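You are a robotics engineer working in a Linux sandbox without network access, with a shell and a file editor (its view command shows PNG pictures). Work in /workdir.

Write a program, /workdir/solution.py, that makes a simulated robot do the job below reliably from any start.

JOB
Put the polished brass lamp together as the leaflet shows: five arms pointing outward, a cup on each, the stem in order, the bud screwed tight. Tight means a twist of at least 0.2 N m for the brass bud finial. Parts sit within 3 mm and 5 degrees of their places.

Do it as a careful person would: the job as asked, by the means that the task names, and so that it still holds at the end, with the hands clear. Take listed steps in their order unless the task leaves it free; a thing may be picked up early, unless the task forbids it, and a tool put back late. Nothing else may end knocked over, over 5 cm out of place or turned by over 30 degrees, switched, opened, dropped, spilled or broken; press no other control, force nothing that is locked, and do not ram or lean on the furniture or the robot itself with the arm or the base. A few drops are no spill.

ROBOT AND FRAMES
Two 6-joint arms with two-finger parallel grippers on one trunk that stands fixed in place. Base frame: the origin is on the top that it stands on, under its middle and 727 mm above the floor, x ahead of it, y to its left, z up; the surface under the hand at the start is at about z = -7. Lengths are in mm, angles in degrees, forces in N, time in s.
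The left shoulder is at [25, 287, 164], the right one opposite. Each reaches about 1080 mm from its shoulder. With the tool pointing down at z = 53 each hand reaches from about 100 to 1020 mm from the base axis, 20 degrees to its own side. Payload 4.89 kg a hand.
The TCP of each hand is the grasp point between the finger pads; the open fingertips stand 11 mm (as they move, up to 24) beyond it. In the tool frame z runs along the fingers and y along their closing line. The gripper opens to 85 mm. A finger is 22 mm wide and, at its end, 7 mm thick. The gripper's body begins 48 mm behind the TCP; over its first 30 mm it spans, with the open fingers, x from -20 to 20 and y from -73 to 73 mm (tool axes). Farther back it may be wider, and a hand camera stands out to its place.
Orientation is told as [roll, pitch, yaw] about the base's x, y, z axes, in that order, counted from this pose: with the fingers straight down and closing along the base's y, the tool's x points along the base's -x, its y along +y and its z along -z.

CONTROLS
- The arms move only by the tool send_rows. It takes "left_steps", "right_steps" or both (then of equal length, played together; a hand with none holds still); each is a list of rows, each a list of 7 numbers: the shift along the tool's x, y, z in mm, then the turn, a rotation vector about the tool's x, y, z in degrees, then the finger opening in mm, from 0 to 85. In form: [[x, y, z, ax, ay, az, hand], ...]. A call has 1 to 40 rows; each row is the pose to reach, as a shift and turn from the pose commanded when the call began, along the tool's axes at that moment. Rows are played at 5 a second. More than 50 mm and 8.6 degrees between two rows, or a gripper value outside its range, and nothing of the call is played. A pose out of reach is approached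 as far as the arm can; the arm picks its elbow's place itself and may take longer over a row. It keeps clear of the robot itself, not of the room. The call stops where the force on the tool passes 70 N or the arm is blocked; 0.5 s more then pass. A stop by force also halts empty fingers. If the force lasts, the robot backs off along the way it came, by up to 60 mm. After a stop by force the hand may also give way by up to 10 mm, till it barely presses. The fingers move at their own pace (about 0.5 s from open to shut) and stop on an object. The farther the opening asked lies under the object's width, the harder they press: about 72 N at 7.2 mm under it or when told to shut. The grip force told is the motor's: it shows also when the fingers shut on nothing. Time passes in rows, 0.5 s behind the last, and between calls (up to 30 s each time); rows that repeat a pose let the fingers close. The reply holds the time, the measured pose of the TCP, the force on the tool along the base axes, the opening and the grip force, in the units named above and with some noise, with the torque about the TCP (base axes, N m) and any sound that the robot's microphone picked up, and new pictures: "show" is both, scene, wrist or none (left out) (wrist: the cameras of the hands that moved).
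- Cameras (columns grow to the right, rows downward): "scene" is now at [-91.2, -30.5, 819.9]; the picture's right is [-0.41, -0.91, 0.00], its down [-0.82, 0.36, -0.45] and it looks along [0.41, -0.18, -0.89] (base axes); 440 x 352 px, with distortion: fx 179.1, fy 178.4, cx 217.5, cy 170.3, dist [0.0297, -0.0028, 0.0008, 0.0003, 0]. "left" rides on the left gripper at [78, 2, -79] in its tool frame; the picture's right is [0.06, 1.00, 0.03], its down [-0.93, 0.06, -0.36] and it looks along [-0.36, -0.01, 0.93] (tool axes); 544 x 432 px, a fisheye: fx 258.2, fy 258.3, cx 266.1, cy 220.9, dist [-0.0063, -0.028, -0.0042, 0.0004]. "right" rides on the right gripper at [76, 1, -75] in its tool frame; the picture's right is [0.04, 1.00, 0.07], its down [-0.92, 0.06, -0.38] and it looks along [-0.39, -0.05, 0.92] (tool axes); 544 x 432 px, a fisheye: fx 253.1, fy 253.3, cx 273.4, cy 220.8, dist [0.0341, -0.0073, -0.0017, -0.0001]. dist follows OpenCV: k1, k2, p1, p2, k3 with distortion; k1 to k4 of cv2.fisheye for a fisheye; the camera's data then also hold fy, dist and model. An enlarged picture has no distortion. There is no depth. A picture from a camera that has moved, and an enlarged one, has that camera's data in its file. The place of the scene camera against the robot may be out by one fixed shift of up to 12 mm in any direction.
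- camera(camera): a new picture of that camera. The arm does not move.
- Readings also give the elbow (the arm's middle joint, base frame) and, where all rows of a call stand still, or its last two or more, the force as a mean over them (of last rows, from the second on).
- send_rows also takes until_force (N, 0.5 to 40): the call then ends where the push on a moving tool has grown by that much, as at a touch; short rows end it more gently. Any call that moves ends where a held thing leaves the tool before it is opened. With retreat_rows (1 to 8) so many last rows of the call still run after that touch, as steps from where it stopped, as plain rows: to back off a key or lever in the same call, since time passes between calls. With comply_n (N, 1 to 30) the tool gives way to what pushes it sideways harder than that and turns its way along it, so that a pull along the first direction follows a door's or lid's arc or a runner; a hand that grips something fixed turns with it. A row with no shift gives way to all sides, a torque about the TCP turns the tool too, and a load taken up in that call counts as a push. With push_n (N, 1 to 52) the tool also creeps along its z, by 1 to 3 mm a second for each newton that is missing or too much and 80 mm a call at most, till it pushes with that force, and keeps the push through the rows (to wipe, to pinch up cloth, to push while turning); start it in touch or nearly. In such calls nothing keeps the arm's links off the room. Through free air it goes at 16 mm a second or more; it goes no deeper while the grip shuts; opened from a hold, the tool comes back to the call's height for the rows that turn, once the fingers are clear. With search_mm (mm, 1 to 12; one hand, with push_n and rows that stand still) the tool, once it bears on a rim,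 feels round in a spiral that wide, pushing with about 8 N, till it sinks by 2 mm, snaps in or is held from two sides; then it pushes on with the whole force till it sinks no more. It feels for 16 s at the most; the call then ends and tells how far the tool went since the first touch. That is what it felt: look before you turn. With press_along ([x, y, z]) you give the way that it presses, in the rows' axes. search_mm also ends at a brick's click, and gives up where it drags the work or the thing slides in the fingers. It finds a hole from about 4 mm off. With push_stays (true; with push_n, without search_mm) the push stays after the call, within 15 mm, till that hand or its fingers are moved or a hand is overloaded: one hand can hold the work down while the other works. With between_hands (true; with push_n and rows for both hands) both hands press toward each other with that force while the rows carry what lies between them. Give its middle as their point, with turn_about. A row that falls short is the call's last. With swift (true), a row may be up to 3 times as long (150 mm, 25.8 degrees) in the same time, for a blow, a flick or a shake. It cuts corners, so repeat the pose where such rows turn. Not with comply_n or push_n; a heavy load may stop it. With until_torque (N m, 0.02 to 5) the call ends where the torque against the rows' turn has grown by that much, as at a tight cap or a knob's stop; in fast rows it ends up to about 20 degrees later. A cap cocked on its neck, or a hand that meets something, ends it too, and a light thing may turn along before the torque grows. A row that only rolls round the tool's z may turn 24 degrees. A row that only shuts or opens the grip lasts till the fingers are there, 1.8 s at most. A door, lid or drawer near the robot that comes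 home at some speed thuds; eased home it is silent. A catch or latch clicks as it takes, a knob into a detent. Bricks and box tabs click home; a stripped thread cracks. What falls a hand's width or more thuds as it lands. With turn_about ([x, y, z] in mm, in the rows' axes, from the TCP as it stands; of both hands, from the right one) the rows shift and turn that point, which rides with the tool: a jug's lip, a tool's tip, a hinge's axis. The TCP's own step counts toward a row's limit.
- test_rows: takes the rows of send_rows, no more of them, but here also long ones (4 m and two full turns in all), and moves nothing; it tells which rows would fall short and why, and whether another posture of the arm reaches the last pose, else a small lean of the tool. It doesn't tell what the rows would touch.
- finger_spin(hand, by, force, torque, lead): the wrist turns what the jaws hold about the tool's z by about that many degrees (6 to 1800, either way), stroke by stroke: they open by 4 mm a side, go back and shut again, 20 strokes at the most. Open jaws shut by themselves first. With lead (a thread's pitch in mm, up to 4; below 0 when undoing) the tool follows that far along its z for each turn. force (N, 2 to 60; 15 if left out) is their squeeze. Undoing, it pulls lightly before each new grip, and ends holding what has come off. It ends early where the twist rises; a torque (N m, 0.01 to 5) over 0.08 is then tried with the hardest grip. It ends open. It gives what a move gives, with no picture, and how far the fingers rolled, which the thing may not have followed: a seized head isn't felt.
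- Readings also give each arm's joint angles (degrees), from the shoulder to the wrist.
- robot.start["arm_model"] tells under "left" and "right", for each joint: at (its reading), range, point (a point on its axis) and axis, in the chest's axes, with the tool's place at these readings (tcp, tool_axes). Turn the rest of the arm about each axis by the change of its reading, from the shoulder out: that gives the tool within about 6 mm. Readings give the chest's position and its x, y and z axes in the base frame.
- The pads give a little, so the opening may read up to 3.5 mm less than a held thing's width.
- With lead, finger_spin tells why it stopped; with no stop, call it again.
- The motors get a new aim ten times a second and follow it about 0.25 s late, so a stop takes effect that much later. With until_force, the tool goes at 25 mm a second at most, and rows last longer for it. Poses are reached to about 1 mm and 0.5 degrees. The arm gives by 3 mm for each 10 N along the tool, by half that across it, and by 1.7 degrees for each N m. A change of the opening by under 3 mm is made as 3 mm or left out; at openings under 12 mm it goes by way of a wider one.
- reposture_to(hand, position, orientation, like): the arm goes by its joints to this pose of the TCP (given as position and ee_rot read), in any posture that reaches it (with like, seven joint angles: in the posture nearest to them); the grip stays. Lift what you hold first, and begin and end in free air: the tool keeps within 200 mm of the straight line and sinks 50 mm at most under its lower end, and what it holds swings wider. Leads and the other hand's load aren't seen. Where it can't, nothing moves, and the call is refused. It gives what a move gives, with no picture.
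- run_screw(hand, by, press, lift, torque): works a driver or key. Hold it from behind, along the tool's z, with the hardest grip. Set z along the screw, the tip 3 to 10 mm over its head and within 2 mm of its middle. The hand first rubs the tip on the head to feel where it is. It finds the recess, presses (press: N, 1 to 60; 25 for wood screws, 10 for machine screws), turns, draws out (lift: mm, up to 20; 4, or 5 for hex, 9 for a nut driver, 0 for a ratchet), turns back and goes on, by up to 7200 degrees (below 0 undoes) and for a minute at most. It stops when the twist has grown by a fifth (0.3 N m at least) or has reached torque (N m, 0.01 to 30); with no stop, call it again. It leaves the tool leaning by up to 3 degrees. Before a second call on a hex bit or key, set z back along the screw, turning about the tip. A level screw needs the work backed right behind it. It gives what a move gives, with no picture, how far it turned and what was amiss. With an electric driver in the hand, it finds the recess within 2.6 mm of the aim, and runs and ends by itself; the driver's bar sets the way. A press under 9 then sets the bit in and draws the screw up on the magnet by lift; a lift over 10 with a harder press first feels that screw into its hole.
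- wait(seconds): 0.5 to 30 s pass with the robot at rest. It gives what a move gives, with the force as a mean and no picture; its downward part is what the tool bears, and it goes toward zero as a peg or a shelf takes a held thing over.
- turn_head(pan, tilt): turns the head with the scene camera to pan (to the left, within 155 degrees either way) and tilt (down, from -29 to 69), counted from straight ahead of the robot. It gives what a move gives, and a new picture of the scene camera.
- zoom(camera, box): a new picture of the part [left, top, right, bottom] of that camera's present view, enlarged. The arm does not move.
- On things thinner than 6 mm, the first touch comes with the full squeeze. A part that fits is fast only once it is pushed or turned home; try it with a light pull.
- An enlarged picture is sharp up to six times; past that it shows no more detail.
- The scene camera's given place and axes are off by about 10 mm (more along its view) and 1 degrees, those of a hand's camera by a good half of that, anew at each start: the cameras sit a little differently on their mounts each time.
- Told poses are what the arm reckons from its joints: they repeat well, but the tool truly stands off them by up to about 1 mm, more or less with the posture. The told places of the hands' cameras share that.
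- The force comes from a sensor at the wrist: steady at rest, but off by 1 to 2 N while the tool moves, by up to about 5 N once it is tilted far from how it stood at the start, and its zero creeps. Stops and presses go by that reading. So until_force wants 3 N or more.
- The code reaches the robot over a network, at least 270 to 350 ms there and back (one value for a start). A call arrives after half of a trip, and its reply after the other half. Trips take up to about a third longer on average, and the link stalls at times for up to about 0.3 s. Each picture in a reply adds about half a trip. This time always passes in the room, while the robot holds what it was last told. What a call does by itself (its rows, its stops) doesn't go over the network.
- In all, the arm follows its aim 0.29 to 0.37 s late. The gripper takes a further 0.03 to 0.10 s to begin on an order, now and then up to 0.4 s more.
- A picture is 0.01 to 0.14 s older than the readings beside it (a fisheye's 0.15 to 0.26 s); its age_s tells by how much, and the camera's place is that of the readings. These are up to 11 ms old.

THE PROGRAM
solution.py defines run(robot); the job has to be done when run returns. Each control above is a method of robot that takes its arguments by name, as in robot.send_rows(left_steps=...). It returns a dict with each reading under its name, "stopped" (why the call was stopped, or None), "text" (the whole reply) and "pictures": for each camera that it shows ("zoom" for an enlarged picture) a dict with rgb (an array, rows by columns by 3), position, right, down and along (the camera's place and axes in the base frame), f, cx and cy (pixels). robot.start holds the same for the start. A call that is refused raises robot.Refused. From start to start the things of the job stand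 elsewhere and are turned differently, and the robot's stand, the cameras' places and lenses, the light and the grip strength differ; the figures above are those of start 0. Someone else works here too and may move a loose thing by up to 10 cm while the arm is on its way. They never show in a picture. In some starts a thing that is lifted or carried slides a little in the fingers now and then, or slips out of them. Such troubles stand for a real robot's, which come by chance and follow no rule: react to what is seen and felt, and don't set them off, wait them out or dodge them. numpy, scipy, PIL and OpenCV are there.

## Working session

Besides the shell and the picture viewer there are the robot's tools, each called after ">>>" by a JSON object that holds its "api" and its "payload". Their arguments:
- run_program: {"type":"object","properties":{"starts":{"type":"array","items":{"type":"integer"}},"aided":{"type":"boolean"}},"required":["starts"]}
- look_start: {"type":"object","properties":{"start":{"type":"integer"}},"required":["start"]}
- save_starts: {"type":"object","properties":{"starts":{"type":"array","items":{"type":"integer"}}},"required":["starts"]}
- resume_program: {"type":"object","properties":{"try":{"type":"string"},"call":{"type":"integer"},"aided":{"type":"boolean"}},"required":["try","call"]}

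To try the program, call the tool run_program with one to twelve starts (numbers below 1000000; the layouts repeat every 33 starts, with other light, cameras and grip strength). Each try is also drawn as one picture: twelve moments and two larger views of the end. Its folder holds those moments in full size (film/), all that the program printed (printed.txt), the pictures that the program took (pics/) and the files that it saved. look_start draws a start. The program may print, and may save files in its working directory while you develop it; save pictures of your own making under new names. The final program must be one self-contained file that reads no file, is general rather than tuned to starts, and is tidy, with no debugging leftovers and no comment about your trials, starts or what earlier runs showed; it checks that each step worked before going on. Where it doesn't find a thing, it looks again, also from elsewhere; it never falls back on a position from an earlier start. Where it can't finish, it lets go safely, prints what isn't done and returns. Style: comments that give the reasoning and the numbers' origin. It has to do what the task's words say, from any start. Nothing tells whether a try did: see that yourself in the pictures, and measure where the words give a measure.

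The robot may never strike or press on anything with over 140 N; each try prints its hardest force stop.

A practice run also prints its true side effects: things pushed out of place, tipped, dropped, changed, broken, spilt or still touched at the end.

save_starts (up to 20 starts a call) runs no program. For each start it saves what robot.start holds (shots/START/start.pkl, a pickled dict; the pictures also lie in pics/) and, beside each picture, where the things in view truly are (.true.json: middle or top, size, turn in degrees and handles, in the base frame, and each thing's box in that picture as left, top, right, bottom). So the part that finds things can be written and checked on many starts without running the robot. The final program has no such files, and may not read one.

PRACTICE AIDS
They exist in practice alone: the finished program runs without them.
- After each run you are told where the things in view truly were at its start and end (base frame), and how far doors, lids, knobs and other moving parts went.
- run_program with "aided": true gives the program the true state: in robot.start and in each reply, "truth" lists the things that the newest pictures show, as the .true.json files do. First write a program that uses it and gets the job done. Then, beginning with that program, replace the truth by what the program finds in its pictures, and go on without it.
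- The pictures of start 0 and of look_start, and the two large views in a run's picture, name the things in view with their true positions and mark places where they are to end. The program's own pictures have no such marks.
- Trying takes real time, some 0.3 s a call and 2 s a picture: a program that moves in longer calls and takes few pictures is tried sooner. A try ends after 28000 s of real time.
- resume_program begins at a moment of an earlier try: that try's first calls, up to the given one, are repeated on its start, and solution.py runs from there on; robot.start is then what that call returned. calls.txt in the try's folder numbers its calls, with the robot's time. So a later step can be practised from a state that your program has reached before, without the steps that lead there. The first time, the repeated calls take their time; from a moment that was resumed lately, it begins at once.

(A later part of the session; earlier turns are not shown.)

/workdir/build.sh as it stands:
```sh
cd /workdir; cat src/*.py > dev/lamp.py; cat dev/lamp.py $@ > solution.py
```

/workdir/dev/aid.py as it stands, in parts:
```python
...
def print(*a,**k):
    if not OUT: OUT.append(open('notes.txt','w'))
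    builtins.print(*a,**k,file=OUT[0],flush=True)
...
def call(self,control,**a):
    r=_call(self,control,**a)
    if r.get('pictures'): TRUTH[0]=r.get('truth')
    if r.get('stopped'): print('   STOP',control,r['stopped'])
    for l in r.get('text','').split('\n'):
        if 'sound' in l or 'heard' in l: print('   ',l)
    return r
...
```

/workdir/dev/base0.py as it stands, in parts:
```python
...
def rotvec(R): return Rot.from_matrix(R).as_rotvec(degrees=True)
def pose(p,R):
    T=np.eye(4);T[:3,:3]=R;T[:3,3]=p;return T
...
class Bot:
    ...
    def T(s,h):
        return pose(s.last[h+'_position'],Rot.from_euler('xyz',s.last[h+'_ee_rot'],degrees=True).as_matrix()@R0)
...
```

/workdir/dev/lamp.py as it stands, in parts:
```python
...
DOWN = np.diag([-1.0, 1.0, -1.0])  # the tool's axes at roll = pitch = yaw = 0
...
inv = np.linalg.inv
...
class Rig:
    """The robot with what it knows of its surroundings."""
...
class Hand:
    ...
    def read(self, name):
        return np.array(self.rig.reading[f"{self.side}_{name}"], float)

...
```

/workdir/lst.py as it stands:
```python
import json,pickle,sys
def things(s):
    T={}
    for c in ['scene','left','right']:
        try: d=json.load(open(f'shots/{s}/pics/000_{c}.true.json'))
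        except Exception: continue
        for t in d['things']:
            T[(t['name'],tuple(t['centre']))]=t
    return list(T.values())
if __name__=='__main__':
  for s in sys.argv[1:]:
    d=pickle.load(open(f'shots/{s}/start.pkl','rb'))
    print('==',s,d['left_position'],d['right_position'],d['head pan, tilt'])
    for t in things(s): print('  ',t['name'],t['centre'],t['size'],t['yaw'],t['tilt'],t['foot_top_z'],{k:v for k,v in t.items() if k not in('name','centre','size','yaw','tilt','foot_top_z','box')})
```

View /workdir/pics/m0.png

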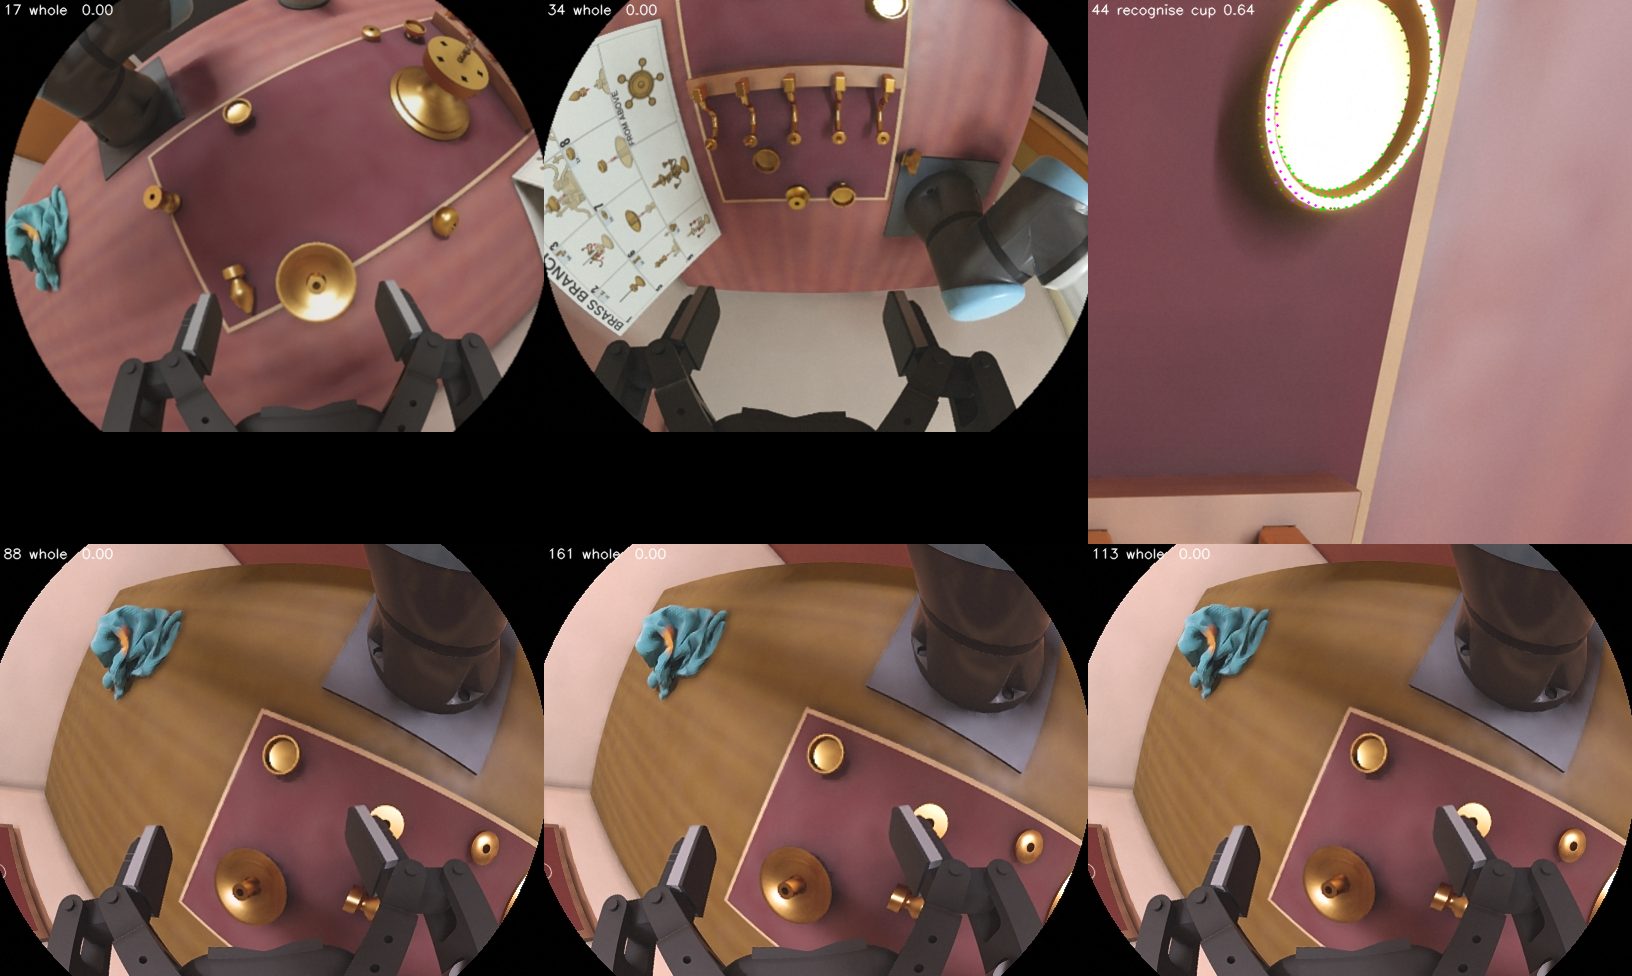

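```bash
cd /workdir && python3 - <<'E'
from lst import things
for s in (21,28): print([(t['name'][-6:],t['centre'][:2],t['yaw']) for t in things(s) if 'arm' not in t['name']][:5])
E
grep -E "above|enter|search|seat|err|found|grip|spin" runs/011_start2/printed.txt | sed -E 's/\[ *-?[0-9.]+ +-?[0-9.]+ +-?[0-9.]+ *\] F/F/; s/the force on the tool changed by as much as was asked/UF/; s/ +/ /g' | cut -c1-150 | sed -n '1,14p;36,56p'; grep spin runs/011_start2/printed.txt | cut -c1-520
```

```text
[('p foot', [167.0, 18.0], -41.0), ('il cup', [128.0, 302.0], -75.0), ('il cup', [177.0, 331.0], -160.0), ('il cup', [277.0, 271.0], -92.0), ('il cup', [305.0, 351.0], 147.0)]
[('p foot', [341.0, 19.0], -93.0), ('il cup', [147.0, 325.0], -128.0), ('il cup', [255.0, 385.0], -5.0), ('il cup', [212.0, 99.0], -128.0), ('il cup', [230.0, -246.0], 49.0)]
 grip t 61.3 [193. 193.7 71.8] F [-1. -0.9 1.6] M [ 0.14 -0.09 0.01] gap 12.0 94.8 | None ["right joints allow a turn about the tool's z of: [10.0, -3
 err [-0.08 0.13 -0.5 0.18 -0.04 -0.14]
 above t 77.0 [319.4 -43.8 155.3] F [ 0. 0.4 -0.7] M [-0.05 0. 0.02] gap 12.0 94.7 | None ["right joints allow a turn about the tool's z of: [220.0, -
 enter h=16.0 t 79.2 [319.5 -43. 151.2] F [ 1.4 4.4 -1.9] M [ 0.22 -0.01 0.06] gap 12.0 94.6 | stopped in row 5 (right hand): UF; the commanded pose n
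 search h=0.8 t 85.2 [319.3 -42.3 136.2] F [ 0.3 -0.9 0.2] M [-0.05 -0.01 0.02] gap 12.0 94.9 | stopped in row 2 (right hand): it sank and bears again
 found at [-0.18 1.63 0.9 -0.52 -0.03 0.03]
 grip t 102.4 [249.1 196.5 72.3] F [-0.4 -1. 1.7] M [ 0.18 -0.05 -0.01] gap 12.0 94.7 | None ["right joints allow a turn about the tool's z of: [20.0,
 err [-0.2 -0.43 0.52 -0.08 0.06 -0.03]
 above t 118.1 [359.8 -23.5 156.3] F [ 0.3 0.6 -0.5] M [-0.12 0.04 0.03] gap 12.0 94.5 | None ["right joints allow a turn about the tool's z of: [300.
 enter h=16.4 t 120.3 [359.1 -22.8 151.7] F [-1.8 1.3 -1.2] M [ 0. 0.2 -0.01] gap 12.0 94.5 | stopped in row 5 (right hand): UF; the commanded pose no
 search h=1.4 t 128.4 [358.2 -22.9 136.8] F [1.7 0.7 0.5] M [-0.08 0.12 0.04] gap 12.0 94.8 | stopped in row 2 (right hand): it sank and bears again, 
 found at [-1.8 0.17 1.52 0.21 -0.85 -0.58]
 seat h=1.5 t 129.8 [358.6 -22.9 136.8] F [0.3 0.4 1. ] M [-0.06 0.04 0. ] gap 12.0 94.5 | stopped in row 1 (right hand): UF; the commanded pose now l
 grip t 146.2 [304.9 198.5 71.4] F [ 0.3 -0.6 0.3] M [ 0. 0.08 -0.02] gap 12.0 94.5 | None ["left joints allow a turn about the tool's z of: [80.0, -2
 enter h=-0.1 t 297.7 [ 252.2 -229.7 33.3] F [ 0. -0.1 0.8] M [ 0. 0.03 -0.02] gap 39.6 94.4 | stopped in row 4 (right hand): UF; the commanded pose n
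 grip t 315.2 [ 249.2 -223.7 34.3] F [ 0.4 -0.8 1.4] M [ 0.19 -0.02 -0.09] gap 40.0 93.4 | None ["right joints allow a turn about the tool's z of: [30
 err [ 0.21 -0.07 0.28 -0.12 0.33 0.1 ]
 above t 330.1 [325.4 -2.2 305.3] F [ 0.9 0.6 -1.4] M [-0.11 0.11 0.1 ] gap 40.0 94.3 | None ["right joints allow a turn about the tool's z of: [260.0
 enter h=138.7 t 332.9 [324.5 -2. 293.1] F [ 1.1 1.1 -1. ] M [-0.19 0.12 0.14] gap 40.0 94.3 | None ["right joints allow a turn about the tool's z of:
 seat h=133.5 t 334.4 [324.7 -1.9 287.9] F [ 1.9 0.4 -1.7] M [-0.16 0.12 0.14] gap 40.0 94.1 | stopped in row 3 (right hand): UF; the commanded pose n
 grip t 354.1 [202.1 91.6 35.5] F [-1.1 0.2 0.2] M [ 0.08 -0.08 -0.02] gap 37.6 94.4 | None ["left joints allow a turn about the tool's z of: [300.0, 
 err [-0.22 0.11 -0.05 -0.05 0. 0.02]
 above t 370.1 [318.9 -2.7 305.8] F [-0.9 -0.7 -1.6] M [ 0.05 -0.05 -0.01] gap 37.6 93.8 | None ["left joints allow a turn about the tool's z of: [290
 enter h=134.9 t 372.9 [319.4 -2.7 294.2] F [-1. -0.7 -1.3] M [ 0.04 -0.07 -0.01] gap 37.6 93.6 | None ["left joints allow a turn about the tool's z o
 seat h=0.1 t 379.9 [318.9 -2.7 159.4] F [-1. -0.5 0.7] M [ 0.04 -0.09 -0.04] gap 37.6 93.8 | stopped in row 28 (left hand): UF; the commanded pose no
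 grip t 394.8 [ 315.1 -261.9 71.3] F [-1.4 0.2 0.7] M [-0.02 -0.04 0. ] gap 30.0 95.0 | None ["left joints allow a turn about the tool's z of: [280.0,
 err [ 0.28 -0.13 0.06 -0.18 0. 0.12]
 above t 403.5 [322.4 0.2 342.2] F [-0.5 -0.6 -1.4] M [ 0.05 -0.05 -0.02] gap 30.0 94.7 | None ["left joints allow a turn about the tool's z of: [300.
 enter h=106.5 t 406.3 [322.3 0.7 330. ] F [-1. -0.7 -1.4] M [ 0.07 -0.1 -0.02] gap 30.0 94.5 | None ["left joints allow a turn about the tool's z of:
 seat h=-0.4 t 411.7 [321.7 0.3 223.1] F [-0.4 0.8 3.8] M [ 0. -0.02 -0.01] gap 30.0 94.2 | None ["left joints allow a turn about the tool's z of: [30
 grip t 426.4 [ 420.1 -350. 49.7] F [ 0.4 -0.3 0.1] M [0. 0.01 0.01] gap 19.6 94.6 | None ["left joints allow a turn about the tool's z of: [290.0, -5
 err [-0.03 0.04 0.15 -0.26 0.25 -0.25]
 above t 435.5 [322.4 3.1 320.5] F [ 0.3 0. -1.4] M [-0.04 0.04 0. ] gap 19.6 95.1 | None ["left joints allow a turn about the tool's z of: [310.0, -4
 enter h=55.0 t 438.4 [323.3 3.4 308.7] F [-0.1 0.3 -1.6] M [-0.05 0. 0.01] gap 19.6 94.1 | None ["left joints allow a turn about the tool's z of: [31
 seat h=-0.2 t 441.8 [322.5 2.9 253.6] F [ 0.5 -0.2 3. ] M [-0.04 0.02 0.02] gap 19.6 94.2 | None ["left joints allow a turn about the tool's z of: [3
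spin t 613.1 [322.6   4.5 296.2] [   0.5    0.6 -110.4] F [0.3 0.3 0. ] M [-0.07  0.02  0.  ] gap 42.4 0.1 | None ['stops so far: 1, the hardest at 70 N', 'fingers rolled: 1050.0', 'strokes: 7']
spin t 682.5 [322.5   4.2 294.1] [   0.5    0.6 -110. ] F [-0.1  0.4 -0.3] M [-0.07 -0.04 -0.02] gap 42.4 0.1 | None ['stops so far: 1, the hardest at 70 N', 'fingers rolled: 900.0', 'strokes: 6']
spin t 719.1 [322.4   3.9 293.8] [-0.8 -0.1 72.9] F [-0.2  0.3 -0.5] M [-0.07 -0.05 -0.01] gap 42.4 0.1 | the twist at the wrist rose to the torque asked for ['stops so far: 1, the hardest at 70 N', 'fingers rolled: 224.0', 'strokes: 4']
```

```bash
cd /workdir && grep -m1 "enter h" runs/011_start2/printed.txt | cut -d'|' -f2; grep -m1 "search h" runs/011_start2/printed.txt | cut -d'|' -f2;  grep -E "enter|found|in hand|target|placed|  pre " runs/011_start2/printed.txt | sed -E 's/\[ *-?[0-9.]+ +-?[0-9.]+ +-?[0-9.]+ *\] F/F/; s/ +/ /g' | cut -d'|' -f1 | cut -c1-100 | sed -n '1,66p'
```

```text
 stopped in row 5 (right hand): the force on the tool changed by as much as was asked; the commanded pose now lies on the row's line, as far along as the tool got ["right joints allow a turn about the tool's z of: [220.0, -120.0]"]
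 stopped in row 2 (right hand): it sank and bears again, or is held from two sides; the commanded pose is now the measured one ["right joints allow a turn about the tool's z of: [220.0, -120.0]", 'the right tool went since the first touch: [-0.6, 1.0, 0.2]']
 pre [-0.26 0.41 0.57 -0.96 0.12 0.06] 0.59
 in hand [-0.35 0.46 0.85 -0.39 -0.63 -0.29] 203 0.62
 target [-0.44 0. -0.11 -0. -0. 0.01] 294 0.86
 enter h=16.0 t 79.2 [319.5 -43. 151.2] F [ 1.4 4.4 -1.9] M [ 0.22 -0.01 0.06] gap 12.0 94.6 
 found at [-0.18 1.63 0.9 -0.52 -0.03 0.03]
 placed [-0.23 1.12 -0.8 -1.01 0.64 -0.21] 0.42
 pre [-0.34 0.67 0.57 -0.96 0.11 0.01] 0.62
 in hand [-0.8 0.27 0.33 -0.37 -0.76 0.7 ] 204 0.59
 target [ 0.13 -0.13 0.09 -0. 0. 0.12] 266 0.8
 enter h=16.4 t 120.3 [359.1 -22.8 151.7] F [-1.8 1.3 -1.2] M [ 0. 0.2 -0.01] gap 12.0 94.5 
 found at [-1.8 0.17 1.52 0.21 -0.85 -0.58]
 placed [-0.58 0.51 -0.82 -0.1 -2.09 -0.31] 0.41
 pre [-0.09 0.52 0.47 -1.01 0.09 -0.07] 0.63
 in hand [-0.64 0.06 -0.05 -0.21 -0.99 -0.07] 204 0.57
 target [ 0.48 -0.21 0.13 -0. 0. 0.17] 251 0.76
 enter h=17.1 t 162.3 [351.6 22.1 151.4] F [-0.4 -1.5 -0.8] M [ 0.04 0.1 -0.05] gap 12.0 94.2 
 found at [-4.68 7.41 1.34 0. -0.3 3.67]
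 placed [-3.73 7.36 -0.81 3.12 1.8 4.15] 0.41
 pre [-0.05 0.87 0.25 -0.73 0.05 -0.11] 0.64
 in hand [-0.65 -0.12 0.59 0.27 -0.86 -0.25] 204 0.64
 target [-0.96 5.66 0.08 -0. 0. 3.91] 244 0.49
 enter h=16.5 t 202.2 [303.5 32.6 152.1] F [ 0.4 -0.3 -1.6] M [-0.04 0.06 0. ] gap 12.0 94.8 
 found at [-1.21 3.06 0.32 -0.07 -0.63 -1.09]
 placed [-3.85 7.97 1.03 0.98 -1.42 2.79] 0.3
 pre [ 0.48 0.82 0.58 -1.09 0.14 0.09] 0.66
 in hand [-0.32 0. 0.43 -0.47 -0.3 0.16] 198 0.59
 target [ 0.26 1.36 -0.01 0. -0. -0.1 ] 220 0.03
 enter h=17.6 t 251.2 [287.1 -7.9 153.3] F [-0.4 0.2 0.3] M [-0.07 -0.08 0.01] gap 12.0 94.6 
 found at [-1.53 2.6 0.44 0.67 -0.32 0.07]
 placed [-1.37 4.1 -0.12 0.55 -0.3 -1. ] 0.46
 pre [ 0.4 -0.04 0.1 0. -0. 0. ] 0.91
 in hand [ 0.01 -0.26 -0.34 -0.07 -0.14 -0.03] 151 0.81
 enter h=-0.1 t 297.7 [ 252.2 -229.7 33.3] F [ 0. -0.1 0.8] M [ 0. 0.03 -0.02] gap 39.6 94.4 
 placed [-0.58 -0.4 -0. 0.06 -0.04 0.27] 0.91
 pre [-0.08 0.39 -0.15 -0. -0. 0. ] 0.89
 in hand [ 0.17 -0.22 -0.07 -0.03 0.07 0.02] 161 0.8
 target [-1.96 2.36 -0.07 0. -0. -1.65] 329 0.75
 enter h=138.7 t 332.9 [324.5 -2. 293.1] F [ 1.1 1.1 -1. ] M [-0.19 0.12 0.14] gap 40.0 94.3 
 placed [ -1.96 2.63 134.95 -1.07 -1.24 -1.54] 0.08
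 pre [ 0.25 -0.63 -0.05 -0. 0. -0. ] 0.88
 in hand [-0.6 0.54 -0.51 0.08 0.04 -0.06] 82 0.88
 enter h=134.9 t 372.9 [319.4 -2.7 294.2] F [-1. -0.7 -1.3] M [ 0.04 -0.07 -0.01] gap 37.6 93.6 
 placed [-0.16 -0.28 -0.35 -0.26 -0.07 0.02] 0.82
 pre [ 0.91 -0.52 0.15 -0. 0. -0. ] 0.83
 in hand [ 0.66 0.17 -0.33 -0.06 0.27 0.02] 227 0.85
 enter h=106.5 t 406.3 [322.3 0.7 330. ] F [-1. -0.7 -1.4] M [ 0.07 -0.1 -0.02] gap 30.0 94.5 
 placed [-0.49 0.15 -0.14 -0.09 -0.08 0.05] 0.82
 pre [ 0.19 0.02 0.43 -0. 0. 0. ] 0.8
 in hand [-0.2 -0.14 0. -0.17 0.25 -0. ] 186 0.76
 enter h=55.0 t 438.4 [323.3 3.4 308.7] F [-0.1 0.3 -1.6] M [-0.05 0. 0.01] gap 19.6 94.1 
 placed [-0.47 -0.53 0.08 -0.24 0.06 -0.15] 0.75
 pre [ 0.48 -0.19 0.06 -0. 0. 0. ] 0.91
 in hand [ 0.09 -0.13 -0.26 -0.04 -0.12 -0.01] 97 0.82
 enter h=20.4 t 478.9 [325. 5.1 292.8] F [ 0.3 -0.6 -0.1] M [ 0.09 0.03 -0.02] gap 31.6 94.1 
 placed [ 0.05 0.48 -0.3 -0.34 0.03 -0.17] 0.88
 pre [ 0.36 -0.45 -1.32 -2.17 0.01 -0.67] 0.82
 in hand [ 0.07 -0.51 0.44 -0.1 -0.2 0.1 ] 136 0.77
 enter h=0.2 t 511.5 [ 262.2 -228.9 51.1] F [-1. -1.5 0.8] M [ 0.21 -0.04 -0.16] gap 29.6 94.8 
 placed [ 0.38 -0.31 -0.84 -0.05 -0.71 -0.06] 0.85
 pre [-0.17 0.42 0.08 0. 0. -0. ] 0.83
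 in hand [ 0.34 0.41 -0.34 -0.04 0.37 -0. ] 133 0.76
 enter h=6.8 t 543.4 [322.4 3.7 299.7] F [ 0.8 0.7 -2. ] M [ 0.01 0.03 -0.02] gap 28.8 94.6 
 placed [-0.14 0.18 -0.72 0.11 -0.06 33.55] 0.77
```

```bash
cd /workdir && cat dev/e4.py | cut -c1-200 | head -40; sed -n 1,45p runs/009_start2/printed.txt | cut -c1-130
```

```text
def run(robot):
    b=Bot(robot);t=time.time();F=np.array([325,-5,8.])
    def look(h,p,yaw,tilt,via=True):
        if via:
            T=b.T(h);T[2,3]=max(T[2,3],340);b.move(h,T)
            b.move(h,tool([p[0],p[1],max(340,p[2])],yaw,tilt))
        r=b.move(h,tool(p,yaw,tilt),hold=2);b.say(h)
        print('   ',[l for l in r['text'].split('\n') if not l.startswith(('left_','right_','chest','head','time'))])
        b.zoom(h,F+[0,0,90],62,'hub');b.zoom(h,F+[0,0,260],20,'tip')
    look('right',[325,-130,100],90,-45);b.zoom('right',F+[0,0,50],80,'side')
    look('right',[325,-100,250],90,-30)
    look('right',[250,-60,330],30,0)
    look('right',[325,-60,320],-80,40)
    look('right',[390,-40,300],150,-20)
    b.zoom('right',[-20,0,100],200,'pole')
    look('right',[250,-5,310],0,-25)
    look('right',[130,-130,180],90,0);b.zoom('right',[132,-72,14],42,'bud')
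    b.move('right',tool([132,-10,110],90,0),hold=2);b.zoom('right',[132,-72,14],42,'bud')
    b.move('right',tool([132,-130,340],90,0))
    b.move('right',tool([200,-200,350],130,-50),hold=2);b.snap('right','pole');b.say('right')
    b.move('right',tool([400,-400,380],40,0))
    b.move('left',tool([200,200,350],-130,-50),hold=2);b.snap('left','pole');b.say('left')
    look('left',[325,90,250],-90,-30)
    look('left',[250,60,330],-30,0)
    look('left',[325,50,320],80,40)
    look('left',[390,40,300],-150,-20)
    look('left',[250,-5,310],0,-25)
    def show(name,xy,z,yaw,open_,dz=25,rad=30):
        b.move('left',tool([*xy,360],yaw,0),gap=open_)
        b.move('left',tool([*xy,z+40],yaw,0))
        r=b.move('left',tool([*xy,z],yaw,0),step=15);b.say('left',name+' down')
        b.grip('left',0);b.say('left',name+' grip')
        b.move('left',tool([*xy,385],yaw,0));b.say('left',name+' up')
        b.move('left',tool([400,60,400],-90,0))
        b.move('right',tool([400,-50,400],90,-55),hold=2)
        b.zoom('right',[400,60,400-dz],rad,name+' side')
        b.zoom('left',[400,60,400-dz],rad,name+' own')
        b.move('left',tool([400,60,400],-90,-50),hold=2)
        b.zoom('right',[400,40,385],rad+5,name+' under')
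        b.move('left',tool([*xy,385],yaw,0))
none foot 260 45 [-60, -90, -120]
none foot 260 60 [180, -150]
none foot 240 25 [-90, -120]
none foot 260 55 [0, -30]
none foot 260 45 [60, 90, 120]
none foot 260 60 [180, 150]
none foot 240 25 [90, 120]
none foot 260 55 [0, 30]
none bell 280 19 range(0, 360, 15)
none bell 170 40 range(0, 360, 15)
none bell 190 65 [180, 150, 210, 120, 240]
none bell 210 88 range(0, 360, 15)
none ball 280 19 range(0, 360, 15)
none ball 170 40 range(0, 360, 15)
none ball 190 65 [180, 150, 210, 120, 240]
none ball 210 88 range(0, 360, 15)
none cup 280 19 range(0, 360, 15)
none cup 170 40 range(0, 360, 15)
none cup 190 65 [180, 150, 210, 120, 240]
none cup 210 88 range(0, 360, 15)
none arm 280 19 range(0, 360, 15)
none arm 170 40 range(0, 360, 15)
none arm 190 65 [180, 150, 210, 120, 240]
none arm 210 88 range(0, 360, 15)
none arm 250 25 [180, 170, 190, 160, 200]
none bud 280 19 range(0, 360, 15)
none bud 170 40 range(0, 360, 15)
none bud 190 65 [180, 150, 210, 120, 240]
none bud 210 88 range(0, 360, 15)
none collar 280 19 range(0, 360, 15)
none collar 170 40 range(0, 360, 15)
none collar 190 65 [180, 150, 210, 120, 240]
none collar 210 88 range(0, 360, 15)
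none column 280 19 range(0, 360, 15)
none column 170 40 range(0, 360, 15)
none column 190 65 [180, 150, 210, 120, 240]
none column 210 88 range(0, 360, 15)
none bowl 280 19 range(0, 360, 15)
none bowl 170 40 range(0, 360, 15)
none bowl 190 65 [180, 150, 210, 120, 240]
none bowl 210 88 range(0, 360, 15)
none corner 260 85 range(0, 360, 60)
none corner 260 85 range(0, 360, 60)
none corner 260 85 range(0, 360, 60)
none corner 260 85 range(0, 360, 60)
```

```bash
cd /workdir && cat dev/e3.py | cut -c1-220 | head -20; grep -n "cmd" dev/base0.py | cut -c1-200 | head; cat > dev/e8.py <<'E'
def run(robot):
    rig=Rig(robot);h=rig.hands[1];rng=np.random.default_rng(1);C=h.T
    def rows(G,n,hold,**k):
        nonlocal C
        D=inv(C)@G;R=[[*(D[:3,3]*i/n),*(rotvec(D[:3,:3])*i/n),85] for i in list(range(1,n+1))+[n]*hold]
        rig.call('send_rows',right_steps=np.round(R,3).tolist(),**k);C=G
        return np.r_[h.T[:3,3]-G[:3,3],rotvec(h.T[:3,:3]@G[:3,:3].T)]
    H=pose((480,-350,420),DOWN)
    rows(H,10,1)
    for i in range(5):
        G=pose(rng.uniform(-30,30,3))@H
        print('far  ',rows(G,4,1));print('still',rows(G,1,1),h.read('ft_force'));print('still',rows(G,1,1),h.read('ft_force'))
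        G=pose((.3,0,0))@G;print('x.3  ',rows(G,1,1))
        G=pose((.3,0,-2))@G;print('down2',rows(G,1,1))
        G=pose((0,0,-2))@G;print('down2',rows(G,1,1))
        G=pose((0,0,-10))@G;print('dn10u',rows(G,5,0,until_force=5))
        G=pose((0,0,-10))@G;print('dn10u',rows(G,5,2,until_force=5))
        G=pose((0,0,20))@G;print('up20 ',rows(G,2,1))
        G=pose((0,0,-20))@G;print('dn20 ',rows(G,2,1))
E
sh build.sh dev/aid.py dev/e8.py
```

```text
def run(robot):
    b=Bot(robot);t=time.time()
    arms=[x for x in robot.start['truth'] if 'arm' in x['name']]
    c=np.mean([a['centre'] for a in arms],0);yaw=np.mean([a['yaw'] for a in arms])-90
    L=c+rot([0,0,yaw])@[230,50,80]
    def head(p,tl):
        r=b.call('turn_head',pan=p,tilt=tl);b.st=r
        b.log.append(dict(tag='head',hand='scene',pic=r['pictures']['scene'],truth=robot.start['truth'],TL=b.T('left'),TR=b.T('right')))
    b.move('left',tool([60+250,420+330,420],60,0))
    b.move('right',tool([60+250,-420-330,420],-60,0))
    head(float(np.degrees(np.arctan2(L[1],L[0]+100))),48)
    b.zoom('scene',L,190,'leaflet')
    head(0,10);head(60,25);head(-60,25)
    b.save();print(time.time()-t)
```

>>> {"api": "run_program", "payload": {"starts": [3], "aided": true}}

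```text
start 3: the program ran to its end; ended at 88 s after 51 calls; force stops 0; side effects: none; picture: runs/014_start3/film.png
truly, at the start (base frame, mm): branch lamp foot middle [314.0, -148.0, 136.0], turned 17.0 degrees; brass lamp arm middle [159.0, 101.0, 40.0], turned 97.0 degrees; brass lamp arm middle [214.0, 108.0, 40.0], turned 97.0 degrees; brass lamp arm middle [270.0, 115.0, 40.0], turned 97.0 degrees; brass lamp arm middle [326.0, 122.0, 40.0], turned 97.0 degrees; brass lamp arm middle [381.0, 129.0, 40.0], turned 97.0 degrees; small oil cup middle [55.0, 187.0, 7.0], turned -37.0 degrees; small oil cup middle [253.0, 284.0, 16.0], turned 54.0 degrees; small oil cup middle [416.0, -48.0, 16.0], turned 131.0 degrees; small oil cup middle [346.0, 282.0, 16.0], turned -107.0 degrees; small oil cup middle [310.0, -15.0, 16.0], turned -4.0 degrees; brass bell piece middle [174.0, -384.0, 14.0], turned -29.0 degrees; brass ball piece middle [166.0, -63.0, 17.0], turned -98.0 degrees; brass column middle [325.0, -396.0, 29.0], turned 50.0 degrees; large oil bowl middle [455.0, -473.0, 20.0], turned -178.0 degrees; brass collar middle [181.0, -145.0, 11.0], turned -83.0 degrees
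truly, at the end (base frame, mm): branch lamp foot middle [314.0, -148.0, 136.0], turned 17.0 degrees; brass lamp arm middle [159.0, 101.0, 40.0], turned 97.0 degrees; brass lamp arm middle [214.0, 108.0, 40.0], turned 97.0 degrees; brass lamp arm middle [270.0, 115.0, 40.0], turned 97.0 degrees; brass lamp arm middle [326.0, 122.0, 40.0], turned 97.0 degrees; brass lamp arm middle [381.0, 129.0, 40.0], turned 97.0 degrees; small oil cup middle [55.0, 187.0, 7.0], turned -37.0 degrees; small oil cup middle [253.0, 284.0, 16.0], turned 54.0 degrees; small oil cup middle [416.0, -48.0, 16.0], turned 131.0 degrees; small oil cup middle [346.0, 282.0, 16.0], turned -107.0 degrees; small oil cup middle [310.0, -15.0, 16.0], turned -4.0 degrees; brass bell piece middle [174.0, -384.0, 14.0], turned -29.0 degrees; brass ball piece middle [166.0, -63.0, 17.0], turned -98.0 degrees; brass column middle [325.0, -396.0, 29.0], turned 50.0 degrees; large oil bowl middle [455.0, -473.0, 20.0], turned -178.0 degrees; brass collar middle [181.0, -145.0, 11.0], turned -83.0 degrees
```

```bash
cd /workdir && sed -E 's/ +/ /g' runs/014*/notes.txt | head -40
```

```text
far [ 0.39 -0.03 0.65 0. 0. 0. ]
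still [ 0.29 -0.13 0.65 0. 0. 0. ] [ 0.1 -0.2 0.6]
still [ 0.29 -0.13 0.65 0. 0. 0. ] [ 0.3 -0.2 0.7]
x.3 [-0.01 -0.13 0.65 0. 0. 0. ]
down2 [-0.41 -0.23 0.15 0. 0. 0. ]
down2 [-0.31 -0.23 0.45 0. 0. 0. ]
dn10u [-0.11 0.07 0.05 0. 0. 0. ]
dn10u [-0.11 -0.13 0.55 0. 0. 0. ]
up20 [-0.41 -0.13 0.25 0. 0. 0. ]
dn20 [-0.31 -0.03 0.45 0. 0. 0. ]
far [0.18 0.39 0.4 0. 0. 0. ]
still [0.08 0.49 0.4 0. 0. 0. ] [ 0.4 0.3 -0.1]
still [0.18 0.49 0.4 0. 0. 0. ] [0.6 0.2 0.1]
x.3 [-0.22 0.49 0.4 0. 0. 0. ]
down2 [-0.42 0.49 0.5 0. 0. 0. ]
down2 [0.58 0.19 0.4 0. 0. 0. ]
dn10u [0.38 0.29 0.5 0. 0. 0. ]
dn10u [-0.32 0.19 0.5 0. 0. 0. ]
up20 [-0.22 0.19 -0.1 0. 0. 0. ]
dn20 [-0.32 0.39 0.2 0. 0. 0. ]
far [-0.26 -0.05 0.42 0. 0. 0. ]
still [-0.16 -0.15 0.42 0. 0. 0. ] [0.5 0. 0.3]
still [-0.16 -0.15 0.42 0. 0. 0. ] [0.6 0.2 0.1]
x.3 [-0.46 -0.15 0.42 0. 0. 0. ]
down2 [ 0.34 -0.25 0.42 0. 0. 0. ]
down2 [ 0.14 -0.25 0.32 0. 0. 0. ]
dn10u [ 0.14 -0.15 0.42 0. 0. 0. ]
dn10u [ 0.34 -0.15 0.32 0. 0. 0. ]
up20 [ 0.04 -0.15 0.12 0. 0. 0. ]
dn20 [ 0.24 -0.05 0.62 0. 0. 0. ]
far [0.05 0.39 0.31 0. 0. 0. ]
still [0.15 0.29 0.31 0. 0. 0. ] [0.4 0. 0.2]
still [0.15 0.29 0.31 0. 0. 0. ] [ 0.4 -0.1 0.2]
x.3 [-0.15 0.29 0.31 0. 0. 0. ]
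down2 [-0.45 0.29 0.31 0. 0. 0. ]
down2 [-0.45 0.39 0.31 0. 0. 0. ]
dn10u [-0.25 0.39 0.31 0. 0. 0. ]
dn10u [-0.35 0.39 0.31 0. 0. 0. ]
up20 [-0.45 0.29 -0.29 0. 0. 0. ]
dn20 [-0.15 0.29 0.11 0. 0. 0. ]
```

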